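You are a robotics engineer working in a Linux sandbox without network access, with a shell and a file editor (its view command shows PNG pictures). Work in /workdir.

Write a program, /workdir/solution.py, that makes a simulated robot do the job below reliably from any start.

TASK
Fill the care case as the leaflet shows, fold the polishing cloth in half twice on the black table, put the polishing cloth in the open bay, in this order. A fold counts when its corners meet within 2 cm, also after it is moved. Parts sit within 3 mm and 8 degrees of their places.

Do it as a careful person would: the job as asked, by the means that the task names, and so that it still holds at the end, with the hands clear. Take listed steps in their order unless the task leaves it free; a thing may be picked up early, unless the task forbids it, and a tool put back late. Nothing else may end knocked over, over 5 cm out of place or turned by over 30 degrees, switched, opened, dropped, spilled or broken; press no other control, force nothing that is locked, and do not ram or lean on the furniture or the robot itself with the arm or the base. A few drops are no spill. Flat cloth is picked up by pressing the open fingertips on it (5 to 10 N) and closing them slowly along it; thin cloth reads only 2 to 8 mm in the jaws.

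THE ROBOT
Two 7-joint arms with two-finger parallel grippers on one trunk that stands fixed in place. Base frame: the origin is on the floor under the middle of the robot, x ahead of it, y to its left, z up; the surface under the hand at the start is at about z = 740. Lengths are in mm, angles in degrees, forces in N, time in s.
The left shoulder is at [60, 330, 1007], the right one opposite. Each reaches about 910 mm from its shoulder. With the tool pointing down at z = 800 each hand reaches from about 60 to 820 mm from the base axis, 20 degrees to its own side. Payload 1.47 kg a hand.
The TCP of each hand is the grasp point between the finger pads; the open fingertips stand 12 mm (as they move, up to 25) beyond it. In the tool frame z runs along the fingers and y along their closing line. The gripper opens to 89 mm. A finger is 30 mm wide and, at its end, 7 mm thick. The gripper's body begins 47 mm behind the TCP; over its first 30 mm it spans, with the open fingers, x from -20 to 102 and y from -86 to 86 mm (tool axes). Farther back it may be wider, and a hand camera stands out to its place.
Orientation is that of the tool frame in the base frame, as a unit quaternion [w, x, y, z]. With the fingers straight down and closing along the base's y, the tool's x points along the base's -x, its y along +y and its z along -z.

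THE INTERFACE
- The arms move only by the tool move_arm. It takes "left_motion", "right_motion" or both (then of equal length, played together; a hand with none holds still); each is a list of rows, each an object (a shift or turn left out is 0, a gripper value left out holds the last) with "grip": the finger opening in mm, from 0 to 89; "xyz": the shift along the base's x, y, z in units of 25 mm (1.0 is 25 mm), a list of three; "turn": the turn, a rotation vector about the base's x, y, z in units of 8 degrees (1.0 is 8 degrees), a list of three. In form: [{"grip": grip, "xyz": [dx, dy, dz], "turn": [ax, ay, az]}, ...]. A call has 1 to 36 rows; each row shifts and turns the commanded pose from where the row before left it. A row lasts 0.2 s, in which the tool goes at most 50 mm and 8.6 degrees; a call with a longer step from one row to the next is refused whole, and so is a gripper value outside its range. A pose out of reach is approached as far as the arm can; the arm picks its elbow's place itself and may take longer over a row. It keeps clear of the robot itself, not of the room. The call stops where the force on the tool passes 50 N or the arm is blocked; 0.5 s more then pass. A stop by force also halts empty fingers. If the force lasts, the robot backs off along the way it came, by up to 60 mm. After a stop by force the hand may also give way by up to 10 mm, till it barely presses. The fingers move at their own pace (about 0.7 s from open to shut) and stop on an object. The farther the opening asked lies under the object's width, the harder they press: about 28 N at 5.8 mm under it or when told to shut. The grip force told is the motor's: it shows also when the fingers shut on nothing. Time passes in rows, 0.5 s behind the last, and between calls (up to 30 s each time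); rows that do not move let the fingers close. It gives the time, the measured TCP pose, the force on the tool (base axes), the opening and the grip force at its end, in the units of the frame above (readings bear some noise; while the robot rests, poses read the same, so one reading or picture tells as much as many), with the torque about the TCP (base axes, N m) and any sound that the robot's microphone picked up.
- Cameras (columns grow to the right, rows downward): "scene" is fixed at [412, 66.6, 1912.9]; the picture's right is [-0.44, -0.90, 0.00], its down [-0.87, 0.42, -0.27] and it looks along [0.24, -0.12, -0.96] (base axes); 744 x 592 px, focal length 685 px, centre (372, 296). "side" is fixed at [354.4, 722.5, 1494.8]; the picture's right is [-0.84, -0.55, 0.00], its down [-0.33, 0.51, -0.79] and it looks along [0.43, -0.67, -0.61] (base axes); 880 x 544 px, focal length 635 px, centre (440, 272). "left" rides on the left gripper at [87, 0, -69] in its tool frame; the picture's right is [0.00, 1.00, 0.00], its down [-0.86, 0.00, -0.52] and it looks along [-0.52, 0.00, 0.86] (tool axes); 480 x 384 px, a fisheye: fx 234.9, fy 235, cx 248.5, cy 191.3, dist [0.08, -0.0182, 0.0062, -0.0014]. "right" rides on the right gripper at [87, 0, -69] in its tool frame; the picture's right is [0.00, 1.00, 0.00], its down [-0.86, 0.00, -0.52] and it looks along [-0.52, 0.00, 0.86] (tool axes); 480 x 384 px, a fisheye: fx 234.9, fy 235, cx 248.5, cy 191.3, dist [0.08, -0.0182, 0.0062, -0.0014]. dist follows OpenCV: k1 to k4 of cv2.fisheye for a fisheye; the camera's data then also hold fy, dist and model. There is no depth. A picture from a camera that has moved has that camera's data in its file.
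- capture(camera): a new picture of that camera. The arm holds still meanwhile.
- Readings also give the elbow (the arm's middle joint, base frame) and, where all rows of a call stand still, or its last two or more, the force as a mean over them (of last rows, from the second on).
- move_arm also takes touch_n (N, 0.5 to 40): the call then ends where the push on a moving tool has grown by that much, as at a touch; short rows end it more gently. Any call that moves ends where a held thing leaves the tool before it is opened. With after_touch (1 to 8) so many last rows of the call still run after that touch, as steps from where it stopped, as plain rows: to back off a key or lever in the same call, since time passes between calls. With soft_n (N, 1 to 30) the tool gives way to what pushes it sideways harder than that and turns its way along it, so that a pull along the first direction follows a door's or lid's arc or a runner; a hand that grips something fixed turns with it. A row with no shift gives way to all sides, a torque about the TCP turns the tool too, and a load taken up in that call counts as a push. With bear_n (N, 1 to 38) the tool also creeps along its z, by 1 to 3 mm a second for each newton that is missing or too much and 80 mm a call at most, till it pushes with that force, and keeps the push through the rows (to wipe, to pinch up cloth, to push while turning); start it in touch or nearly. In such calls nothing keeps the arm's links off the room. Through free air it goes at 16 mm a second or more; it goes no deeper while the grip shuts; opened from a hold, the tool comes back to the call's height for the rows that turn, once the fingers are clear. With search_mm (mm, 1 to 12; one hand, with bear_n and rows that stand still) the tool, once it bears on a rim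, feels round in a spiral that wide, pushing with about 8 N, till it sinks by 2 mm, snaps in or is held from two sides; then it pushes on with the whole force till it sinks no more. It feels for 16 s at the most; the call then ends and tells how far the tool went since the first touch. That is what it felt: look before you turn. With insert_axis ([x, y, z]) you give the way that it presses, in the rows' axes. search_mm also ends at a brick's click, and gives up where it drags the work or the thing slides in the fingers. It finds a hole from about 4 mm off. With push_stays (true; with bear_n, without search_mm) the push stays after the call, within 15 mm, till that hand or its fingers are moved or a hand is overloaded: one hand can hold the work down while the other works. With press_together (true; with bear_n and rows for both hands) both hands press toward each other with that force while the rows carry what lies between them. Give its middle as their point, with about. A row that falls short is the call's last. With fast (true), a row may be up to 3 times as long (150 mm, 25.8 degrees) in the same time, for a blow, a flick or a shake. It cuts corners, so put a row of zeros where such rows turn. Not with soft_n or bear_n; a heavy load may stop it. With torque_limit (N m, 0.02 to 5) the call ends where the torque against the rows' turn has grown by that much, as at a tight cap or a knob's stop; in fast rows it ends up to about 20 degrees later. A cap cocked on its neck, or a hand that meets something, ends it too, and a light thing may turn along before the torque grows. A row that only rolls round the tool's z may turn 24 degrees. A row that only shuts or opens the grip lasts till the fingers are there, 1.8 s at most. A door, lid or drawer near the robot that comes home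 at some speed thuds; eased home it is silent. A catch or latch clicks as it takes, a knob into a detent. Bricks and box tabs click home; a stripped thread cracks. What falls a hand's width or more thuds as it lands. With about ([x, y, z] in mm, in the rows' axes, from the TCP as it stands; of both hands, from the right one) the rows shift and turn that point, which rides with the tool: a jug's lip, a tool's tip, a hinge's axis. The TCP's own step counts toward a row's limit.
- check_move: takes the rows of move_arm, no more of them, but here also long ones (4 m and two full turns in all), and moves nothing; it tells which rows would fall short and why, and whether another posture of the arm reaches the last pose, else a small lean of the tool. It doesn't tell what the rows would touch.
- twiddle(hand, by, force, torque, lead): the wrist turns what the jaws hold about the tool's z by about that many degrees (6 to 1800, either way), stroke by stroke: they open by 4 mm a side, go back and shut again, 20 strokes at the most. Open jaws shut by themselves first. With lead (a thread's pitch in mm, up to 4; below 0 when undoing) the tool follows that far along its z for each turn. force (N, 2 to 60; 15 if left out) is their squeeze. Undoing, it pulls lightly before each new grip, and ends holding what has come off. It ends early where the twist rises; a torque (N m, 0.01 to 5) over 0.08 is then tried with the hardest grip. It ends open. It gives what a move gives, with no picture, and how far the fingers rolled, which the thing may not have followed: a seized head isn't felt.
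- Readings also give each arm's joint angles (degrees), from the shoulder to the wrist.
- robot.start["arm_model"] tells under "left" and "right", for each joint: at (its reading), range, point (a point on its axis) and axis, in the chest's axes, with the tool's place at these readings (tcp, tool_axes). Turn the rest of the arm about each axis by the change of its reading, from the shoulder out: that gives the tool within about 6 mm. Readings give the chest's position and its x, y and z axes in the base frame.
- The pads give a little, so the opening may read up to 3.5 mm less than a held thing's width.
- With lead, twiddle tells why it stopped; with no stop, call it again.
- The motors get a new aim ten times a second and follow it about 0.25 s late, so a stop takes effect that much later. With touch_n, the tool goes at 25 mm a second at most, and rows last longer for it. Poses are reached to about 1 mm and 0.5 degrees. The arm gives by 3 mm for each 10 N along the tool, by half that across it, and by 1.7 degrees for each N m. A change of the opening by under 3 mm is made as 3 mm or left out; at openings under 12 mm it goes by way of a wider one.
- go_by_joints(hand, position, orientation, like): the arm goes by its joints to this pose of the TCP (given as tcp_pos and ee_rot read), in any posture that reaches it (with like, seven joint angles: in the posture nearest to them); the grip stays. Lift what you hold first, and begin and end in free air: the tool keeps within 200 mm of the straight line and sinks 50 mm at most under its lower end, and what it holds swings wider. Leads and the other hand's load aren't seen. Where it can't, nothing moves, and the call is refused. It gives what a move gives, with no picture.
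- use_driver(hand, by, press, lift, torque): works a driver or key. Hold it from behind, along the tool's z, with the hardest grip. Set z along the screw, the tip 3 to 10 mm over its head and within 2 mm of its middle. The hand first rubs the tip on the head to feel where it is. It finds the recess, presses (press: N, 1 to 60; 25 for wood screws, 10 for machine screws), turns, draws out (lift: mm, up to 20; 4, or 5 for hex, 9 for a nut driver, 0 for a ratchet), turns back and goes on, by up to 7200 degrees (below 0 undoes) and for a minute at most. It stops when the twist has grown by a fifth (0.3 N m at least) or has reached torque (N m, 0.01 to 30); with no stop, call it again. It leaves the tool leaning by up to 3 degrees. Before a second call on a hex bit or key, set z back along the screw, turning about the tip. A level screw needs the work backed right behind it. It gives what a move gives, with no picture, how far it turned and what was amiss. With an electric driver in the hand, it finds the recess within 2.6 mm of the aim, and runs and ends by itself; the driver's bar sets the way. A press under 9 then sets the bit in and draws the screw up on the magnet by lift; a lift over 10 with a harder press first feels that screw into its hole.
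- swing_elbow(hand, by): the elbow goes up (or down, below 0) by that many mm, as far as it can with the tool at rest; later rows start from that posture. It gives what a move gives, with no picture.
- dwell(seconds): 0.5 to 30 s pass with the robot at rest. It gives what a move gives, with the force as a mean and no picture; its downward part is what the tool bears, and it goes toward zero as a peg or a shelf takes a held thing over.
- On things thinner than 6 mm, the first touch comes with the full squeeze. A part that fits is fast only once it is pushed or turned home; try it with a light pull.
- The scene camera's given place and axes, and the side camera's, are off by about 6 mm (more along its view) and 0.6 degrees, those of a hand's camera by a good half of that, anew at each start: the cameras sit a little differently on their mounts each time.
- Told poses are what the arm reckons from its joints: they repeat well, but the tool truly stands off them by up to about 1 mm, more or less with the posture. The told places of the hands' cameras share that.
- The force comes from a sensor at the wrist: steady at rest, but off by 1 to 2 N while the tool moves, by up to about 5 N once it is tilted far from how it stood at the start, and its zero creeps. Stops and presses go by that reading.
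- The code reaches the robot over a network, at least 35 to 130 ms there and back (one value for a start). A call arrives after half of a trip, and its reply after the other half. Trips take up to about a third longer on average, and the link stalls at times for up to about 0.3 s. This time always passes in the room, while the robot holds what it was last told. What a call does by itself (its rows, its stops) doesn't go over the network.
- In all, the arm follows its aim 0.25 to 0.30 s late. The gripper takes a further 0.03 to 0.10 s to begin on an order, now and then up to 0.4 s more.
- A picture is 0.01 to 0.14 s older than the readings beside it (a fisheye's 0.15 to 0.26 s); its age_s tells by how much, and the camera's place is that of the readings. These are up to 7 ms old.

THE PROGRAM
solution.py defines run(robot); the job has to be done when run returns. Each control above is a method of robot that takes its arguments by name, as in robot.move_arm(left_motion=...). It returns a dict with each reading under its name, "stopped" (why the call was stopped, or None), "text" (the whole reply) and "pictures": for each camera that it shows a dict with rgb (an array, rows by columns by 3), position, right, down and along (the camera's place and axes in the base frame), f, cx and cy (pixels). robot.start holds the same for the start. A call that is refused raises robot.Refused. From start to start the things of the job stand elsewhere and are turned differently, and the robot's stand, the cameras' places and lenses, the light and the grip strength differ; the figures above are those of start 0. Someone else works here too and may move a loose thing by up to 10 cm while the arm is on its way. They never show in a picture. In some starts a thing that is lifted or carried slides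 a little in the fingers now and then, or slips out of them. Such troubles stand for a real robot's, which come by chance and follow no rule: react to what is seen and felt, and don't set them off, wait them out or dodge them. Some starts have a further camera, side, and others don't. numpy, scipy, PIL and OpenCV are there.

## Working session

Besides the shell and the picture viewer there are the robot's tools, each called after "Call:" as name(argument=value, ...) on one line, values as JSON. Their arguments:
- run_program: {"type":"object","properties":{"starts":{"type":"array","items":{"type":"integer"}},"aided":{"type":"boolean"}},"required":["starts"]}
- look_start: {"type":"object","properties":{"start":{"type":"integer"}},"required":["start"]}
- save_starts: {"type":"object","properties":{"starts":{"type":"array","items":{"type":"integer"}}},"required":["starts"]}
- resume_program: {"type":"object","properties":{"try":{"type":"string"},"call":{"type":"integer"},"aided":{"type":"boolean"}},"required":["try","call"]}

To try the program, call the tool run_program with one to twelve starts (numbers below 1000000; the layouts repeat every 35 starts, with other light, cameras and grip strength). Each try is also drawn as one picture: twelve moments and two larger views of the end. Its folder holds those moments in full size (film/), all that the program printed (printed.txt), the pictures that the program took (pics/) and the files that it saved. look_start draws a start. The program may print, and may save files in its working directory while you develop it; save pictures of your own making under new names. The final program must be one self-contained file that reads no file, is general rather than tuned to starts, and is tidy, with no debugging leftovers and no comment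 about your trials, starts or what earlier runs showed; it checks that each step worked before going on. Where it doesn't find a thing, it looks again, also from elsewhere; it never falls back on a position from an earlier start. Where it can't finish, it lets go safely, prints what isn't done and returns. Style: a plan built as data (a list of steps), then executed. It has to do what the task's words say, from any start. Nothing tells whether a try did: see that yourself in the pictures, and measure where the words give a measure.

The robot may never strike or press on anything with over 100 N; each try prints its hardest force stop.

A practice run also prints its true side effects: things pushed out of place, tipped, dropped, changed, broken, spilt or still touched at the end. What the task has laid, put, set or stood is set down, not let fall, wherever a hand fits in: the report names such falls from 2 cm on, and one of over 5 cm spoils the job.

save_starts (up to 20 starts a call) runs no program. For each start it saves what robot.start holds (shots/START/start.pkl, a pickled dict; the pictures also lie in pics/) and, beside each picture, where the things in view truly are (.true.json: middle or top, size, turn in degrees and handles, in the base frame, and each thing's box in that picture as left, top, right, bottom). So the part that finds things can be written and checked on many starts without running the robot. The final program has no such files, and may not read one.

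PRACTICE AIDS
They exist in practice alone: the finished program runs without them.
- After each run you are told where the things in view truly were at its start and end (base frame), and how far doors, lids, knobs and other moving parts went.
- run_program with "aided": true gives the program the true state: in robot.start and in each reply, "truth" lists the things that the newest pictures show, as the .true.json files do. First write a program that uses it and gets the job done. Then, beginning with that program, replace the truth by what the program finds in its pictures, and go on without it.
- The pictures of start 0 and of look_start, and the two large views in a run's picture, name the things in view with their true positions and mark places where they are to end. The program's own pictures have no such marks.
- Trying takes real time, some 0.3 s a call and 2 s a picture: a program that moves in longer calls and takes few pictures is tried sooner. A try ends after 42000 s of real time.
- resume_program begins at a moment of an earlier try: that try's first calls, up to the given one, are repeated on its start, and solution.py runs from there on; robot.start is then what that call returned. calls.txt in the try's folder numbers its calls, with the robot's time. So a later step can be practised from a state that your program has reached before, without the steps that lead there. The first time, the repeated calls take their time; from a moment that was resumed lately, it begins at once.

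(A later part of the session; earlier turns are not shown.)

View /workdir/view/a.png

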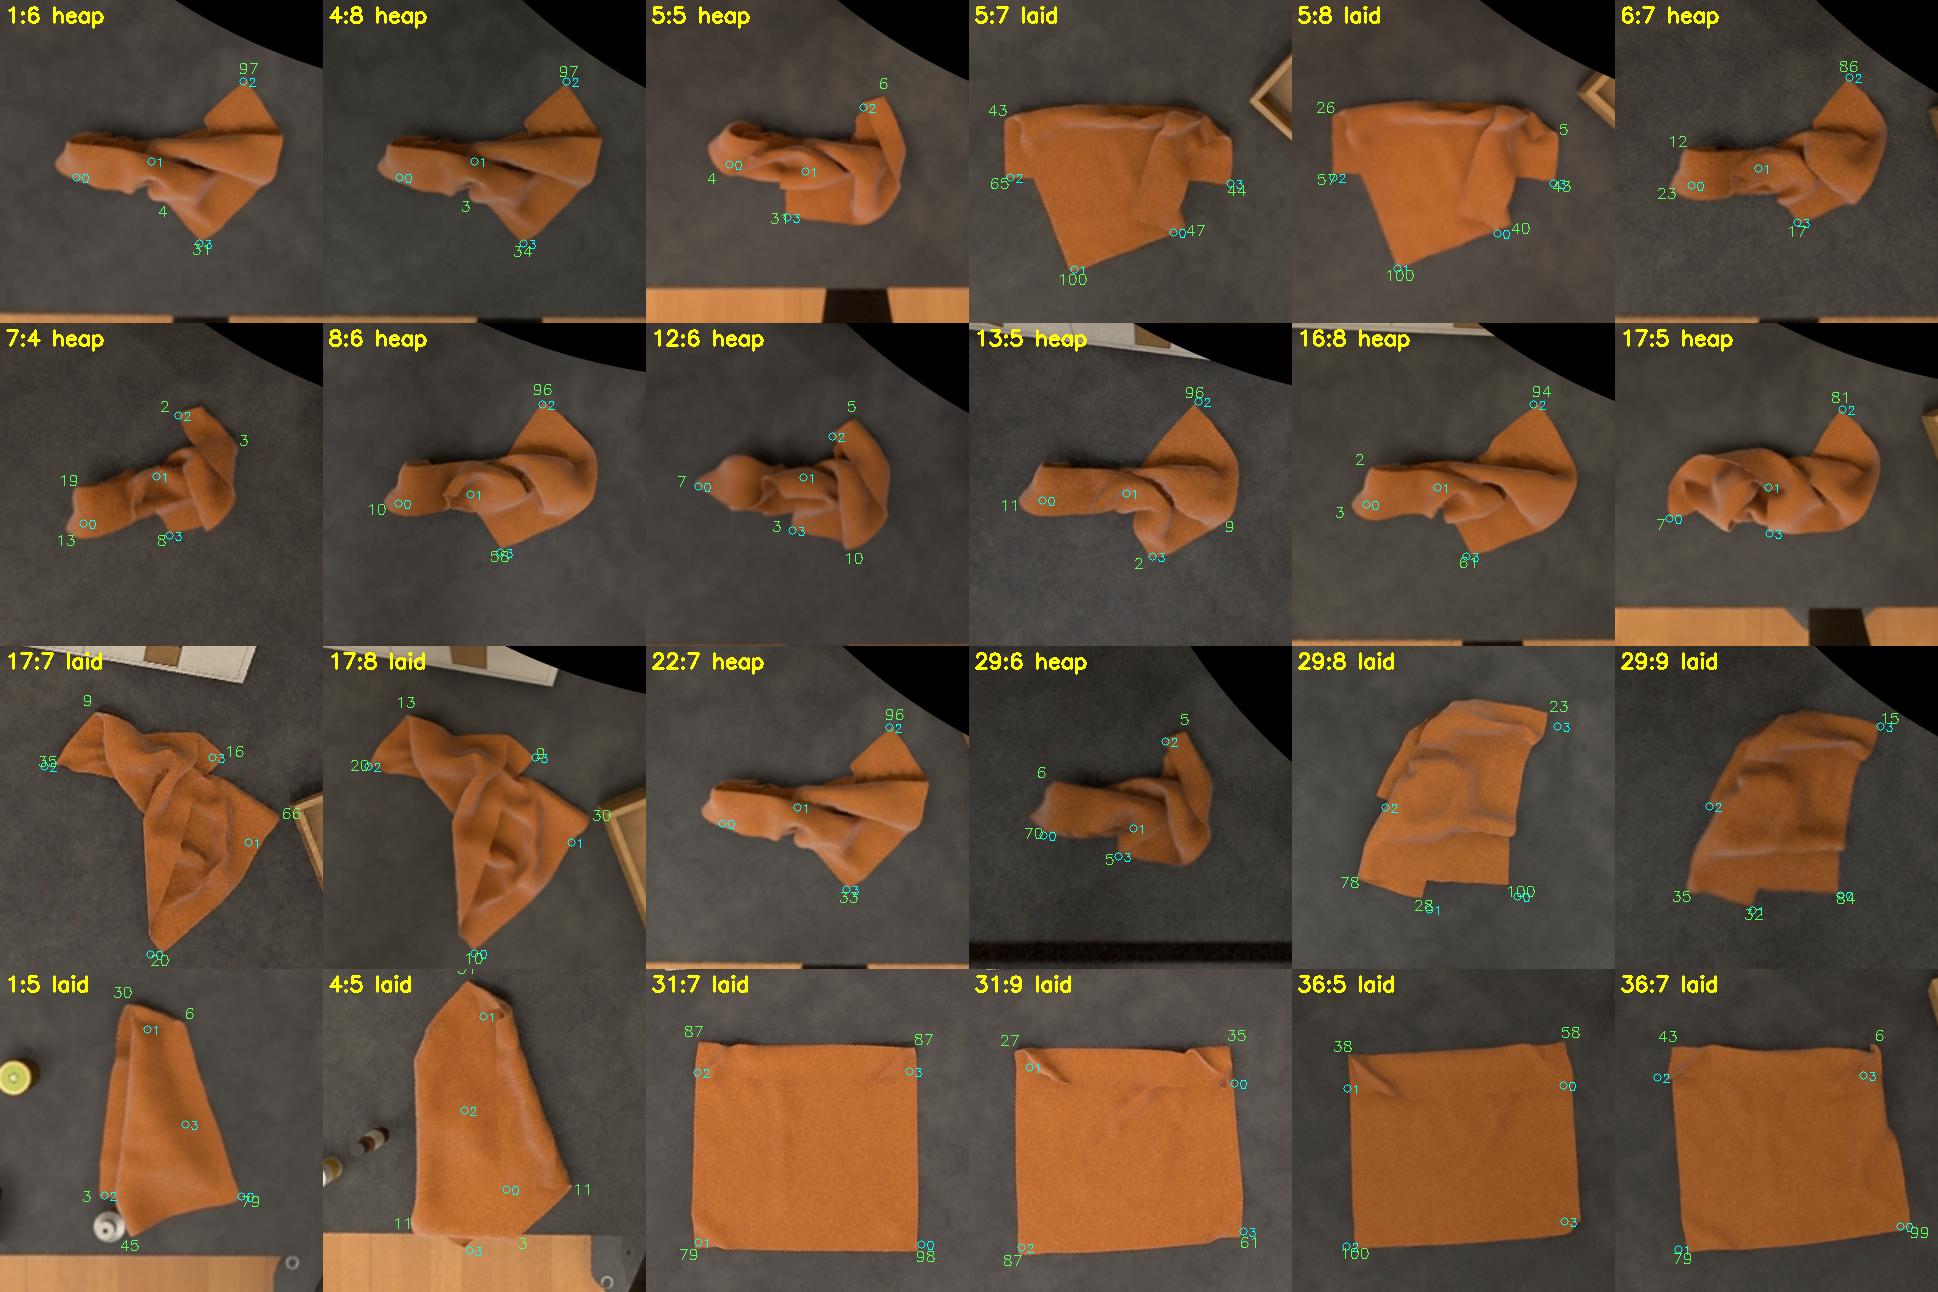

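```bash
cd /workdir && ls && cat src/a_base.py
```

```text
__pycache__
build.sh
exp
pics
runs
shots
solution.py
src
start0
tools
view
"""Fill the record care case, fold the polishing cloth twice and lay it in the open bay.

Lengths are in mm, angles in degrees, forces in N; places are in the robot's base frame.
"""
import copy
import itertools
from dataclasses import dataclass, field, replace

import cv2
import numpy as np
from scipy import ndimage
from scipy.optimize import least_squares
from scipy.spatial.transform import Rotation

HANDS = ("left", "right")
OTHER = {"left": "right", "right": "left"}
SIDE = {"left": 1.0, "right": -1.0}
OPEN = 89.0


class Trouble(Exception):
    """A step did not work; the message says what was seen or felt."""


# ---------------------------------------------------------------- geometry

def norm(v):
    return float(np.linalg.norm(v))


def unit(v):
    return np.asarray(v, float) / max(norm(v), 1e-9)


def heading(degrees):
    return np.array([np.cos(np.radians(degrees)), np.sin(np.radians(degrees))])


def bearing(v):
    return float(np.degrees(np.arctan2(v[1], v[0])))


def wrap(degrees, period=360.0):
    return (degrees + period / 2) % period - period / 2


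def across(v):
    return np.array([-v[1], v[0]])


def at(xy, z):
    """Points of the plane, raised to the height z."""
    xy = np.asarray(xy, float)[..., :2]
    return np.concatenate([xy, np.broadcast_to(z, xy.shape[:-1])[..., None]], -1)


def tip_length(gap):
    """How far the fingertips stand beyond the TCP; they swing on a 55 mm link."""
    return -30.0 + float(np.sqrt(55.0 ** 2 - (gap / 2 - 9.0) ** 2))


@dataclass(frozen=True)
class Pose:
    """A TCP place, the bearing of the tool's camera side, and the lean of the fingers.

    The lean is a level vector: the way the fingers point, as long as their angle to the plumb line.
    """
    pos: np.ndarray
    yaw: float
    lean: np.ndarray = field(default_factory=lambda: np.zeros(2))

    @property
    def rot(self):
        upright = Rotation.from_euler("xz", [180.0, self.yaw], degrees=True)
        return Rotation.from_rotvec([self.lean[1], -self.lean[0], 0.0], degrees=True) * upright

    @property
    def axes(self):
        return self.rot.as_matrix()

    @classmethod
    def of(cls, pos, rot, yaw_near):
        finger = rot.apply([0.0, 0.0, 1.0])
        lean = unit(finger[:2]) * np.degrees(np.arccos(np.clip(-finger[2], -1, 1)))
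        upright = Rotation.from_rotvec([-lean[1], lean[0], 0.0], degrees=True) * rot
        yaw = yaw_near + wrap(bearing(upright.apply([1.0, 0.0, 0.0])) - yaw_near)
        return cls(np.array(pos, float), yaw, lean)

    @classmethod
    def by_tip(cls, tip, yaw, lean=(0.0, 0.0), gap=0.0):
        """The pose that puts the middle of the fingertips at tip."""
        pose = cls(np.asarray(tip, float), yaw, np.asarray(lean, float))
        return pose.shifted(-tip_length(gap) * pose.axes[:, 2])

    def tip(self, gap=0.0):
        return self.pos + tip_length(gap) * self.axes[:, 2]

    def shifted(self, by):
        return replace(self, pos=self.pos + by)

    def raised(self, by):
        return self.shifted([0.0, 0.0, by])

    def at_height(self, z):
        return replace(self, pos=at(self.pos, z))

    def toward(self, other, share):
        return Pose(self.pos + share * (other.pos - self.pos), self.yaw + share * (other.yaw - self.yaw),
                    self.lean + share * (other.lean - self.lean))


class View:
    """One picture with its camera."""

    def __init__(self, picture):
        self.rgb = np.asarray(picture["rgb"])
        self.pos = np.array(picture["position"], float)
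        axes = np.array([picture[k] for k in ("right", "down", "along")], float).T
        self.axes = Rotation.from_matrix(axes).as_matrix()
        self.focal = np.array([picture["f"], picture.get("fy", picture["f"])], float)
        self.centre = np.array([picture["cx"], picture["cy"]], float)
        self.dist = np.array(picture["dist"], float) if picture.get("model") == "fisheye" else None

    def remounted(self, fix):
        """The same picture with its camera shifted (mm) and turned (degrees) about its own axes."""
        view = copy.copy(self)
        view.pos = self.pos + self.axes @ fix[:3]
        view.axes = self.axes @ Rotation.from_rotvec(fix[3:], degrees=True).as_matrix()
        return view

    def _bend(self, angle):
        return angle * np.polyval([*self.dist[::-1], 1.0], angle ** 2)

    def project(self, points):
        local = (np.asarray(points, float) - self.pos) @ self.axes
        if self.dist is None:
            return self.centre + self.focal * local[..., :2] / np.maximum(local[..., 2:], 1e-3)
        off = np.maximum(np.linalg.norm(local[..., :2], axis=-1, keepdims=True), 1e-9)
        angle = np.minimum(np.arctan2(off, local[..., 2:]), 1.5)
        return self.centre + self.focal * local[..., :2] / off * self._bend(angle)

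    def rays(self, pixels):
        flat = (np.asarray(pixels, float) - self.centre) / self.focal
        off = np.maximum(np.linalg.norm(flat, axis=-1, keepdims=True), 1e-9)
        if self.dist is None:
            angle = np.arctan(off)
        else:
            angles = np.linspace(0.0, 1.5, 1000)
            angle = np.interp(off, self._bend(angles), angles)
        return np.concatenate([flat / off * np.sin(angle), np.cos(angle)], -1) @ self.axes.T

    def on_level(self, pixels, z):
        rays = self.rays(pixels)
        return self.pos + rays * (z - self.pos[2]) / np.minimum(rays[..., 2:], -1e-3)

    def sample(self, points, image=None):
        """The picture's values at a grid of points in the room; zero outside the picture."""
        pixels = self.project(points).astype(np.float32)
        return cv2.remap(self.rgb if image is None else image, pixels[..., 0], pixels[..., 1], cv2.INTER_LINEAR)


class Grid:
    """A level raster as seen from above, with x upward and y to the left."""

    def __init__(self, centre, half, cell):
        self.cell = cell
        self.corner = np.asarray(centre, float)[:2] + half
        self.shape = tuple(int(n) for n in np.broadcast_to(half, 2) * 2 / cell)
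        self.xy = self.place(np.stack(np.indices(self.shape)[::-1], -1))

    def place(self, pixels):
        return self.corner - np.asarray(pixels, float)[..., ::-1] * self.cell

    def pixel(self, xy):
        return ((self.corner - np.asarray(xy, float)[..., :2]) / self.cell)[..., ::-1]

    def read(self, image, xy, outside=0.0):
        pixels = self.pixel(xy)
        return ndimage.map_coordinates(np.asarray(image, np.float32), np.atleast_2d(pixels).T[::-1], order=1,
                                       cval=outside).T.reshape(pixels.shape[:-1])
```

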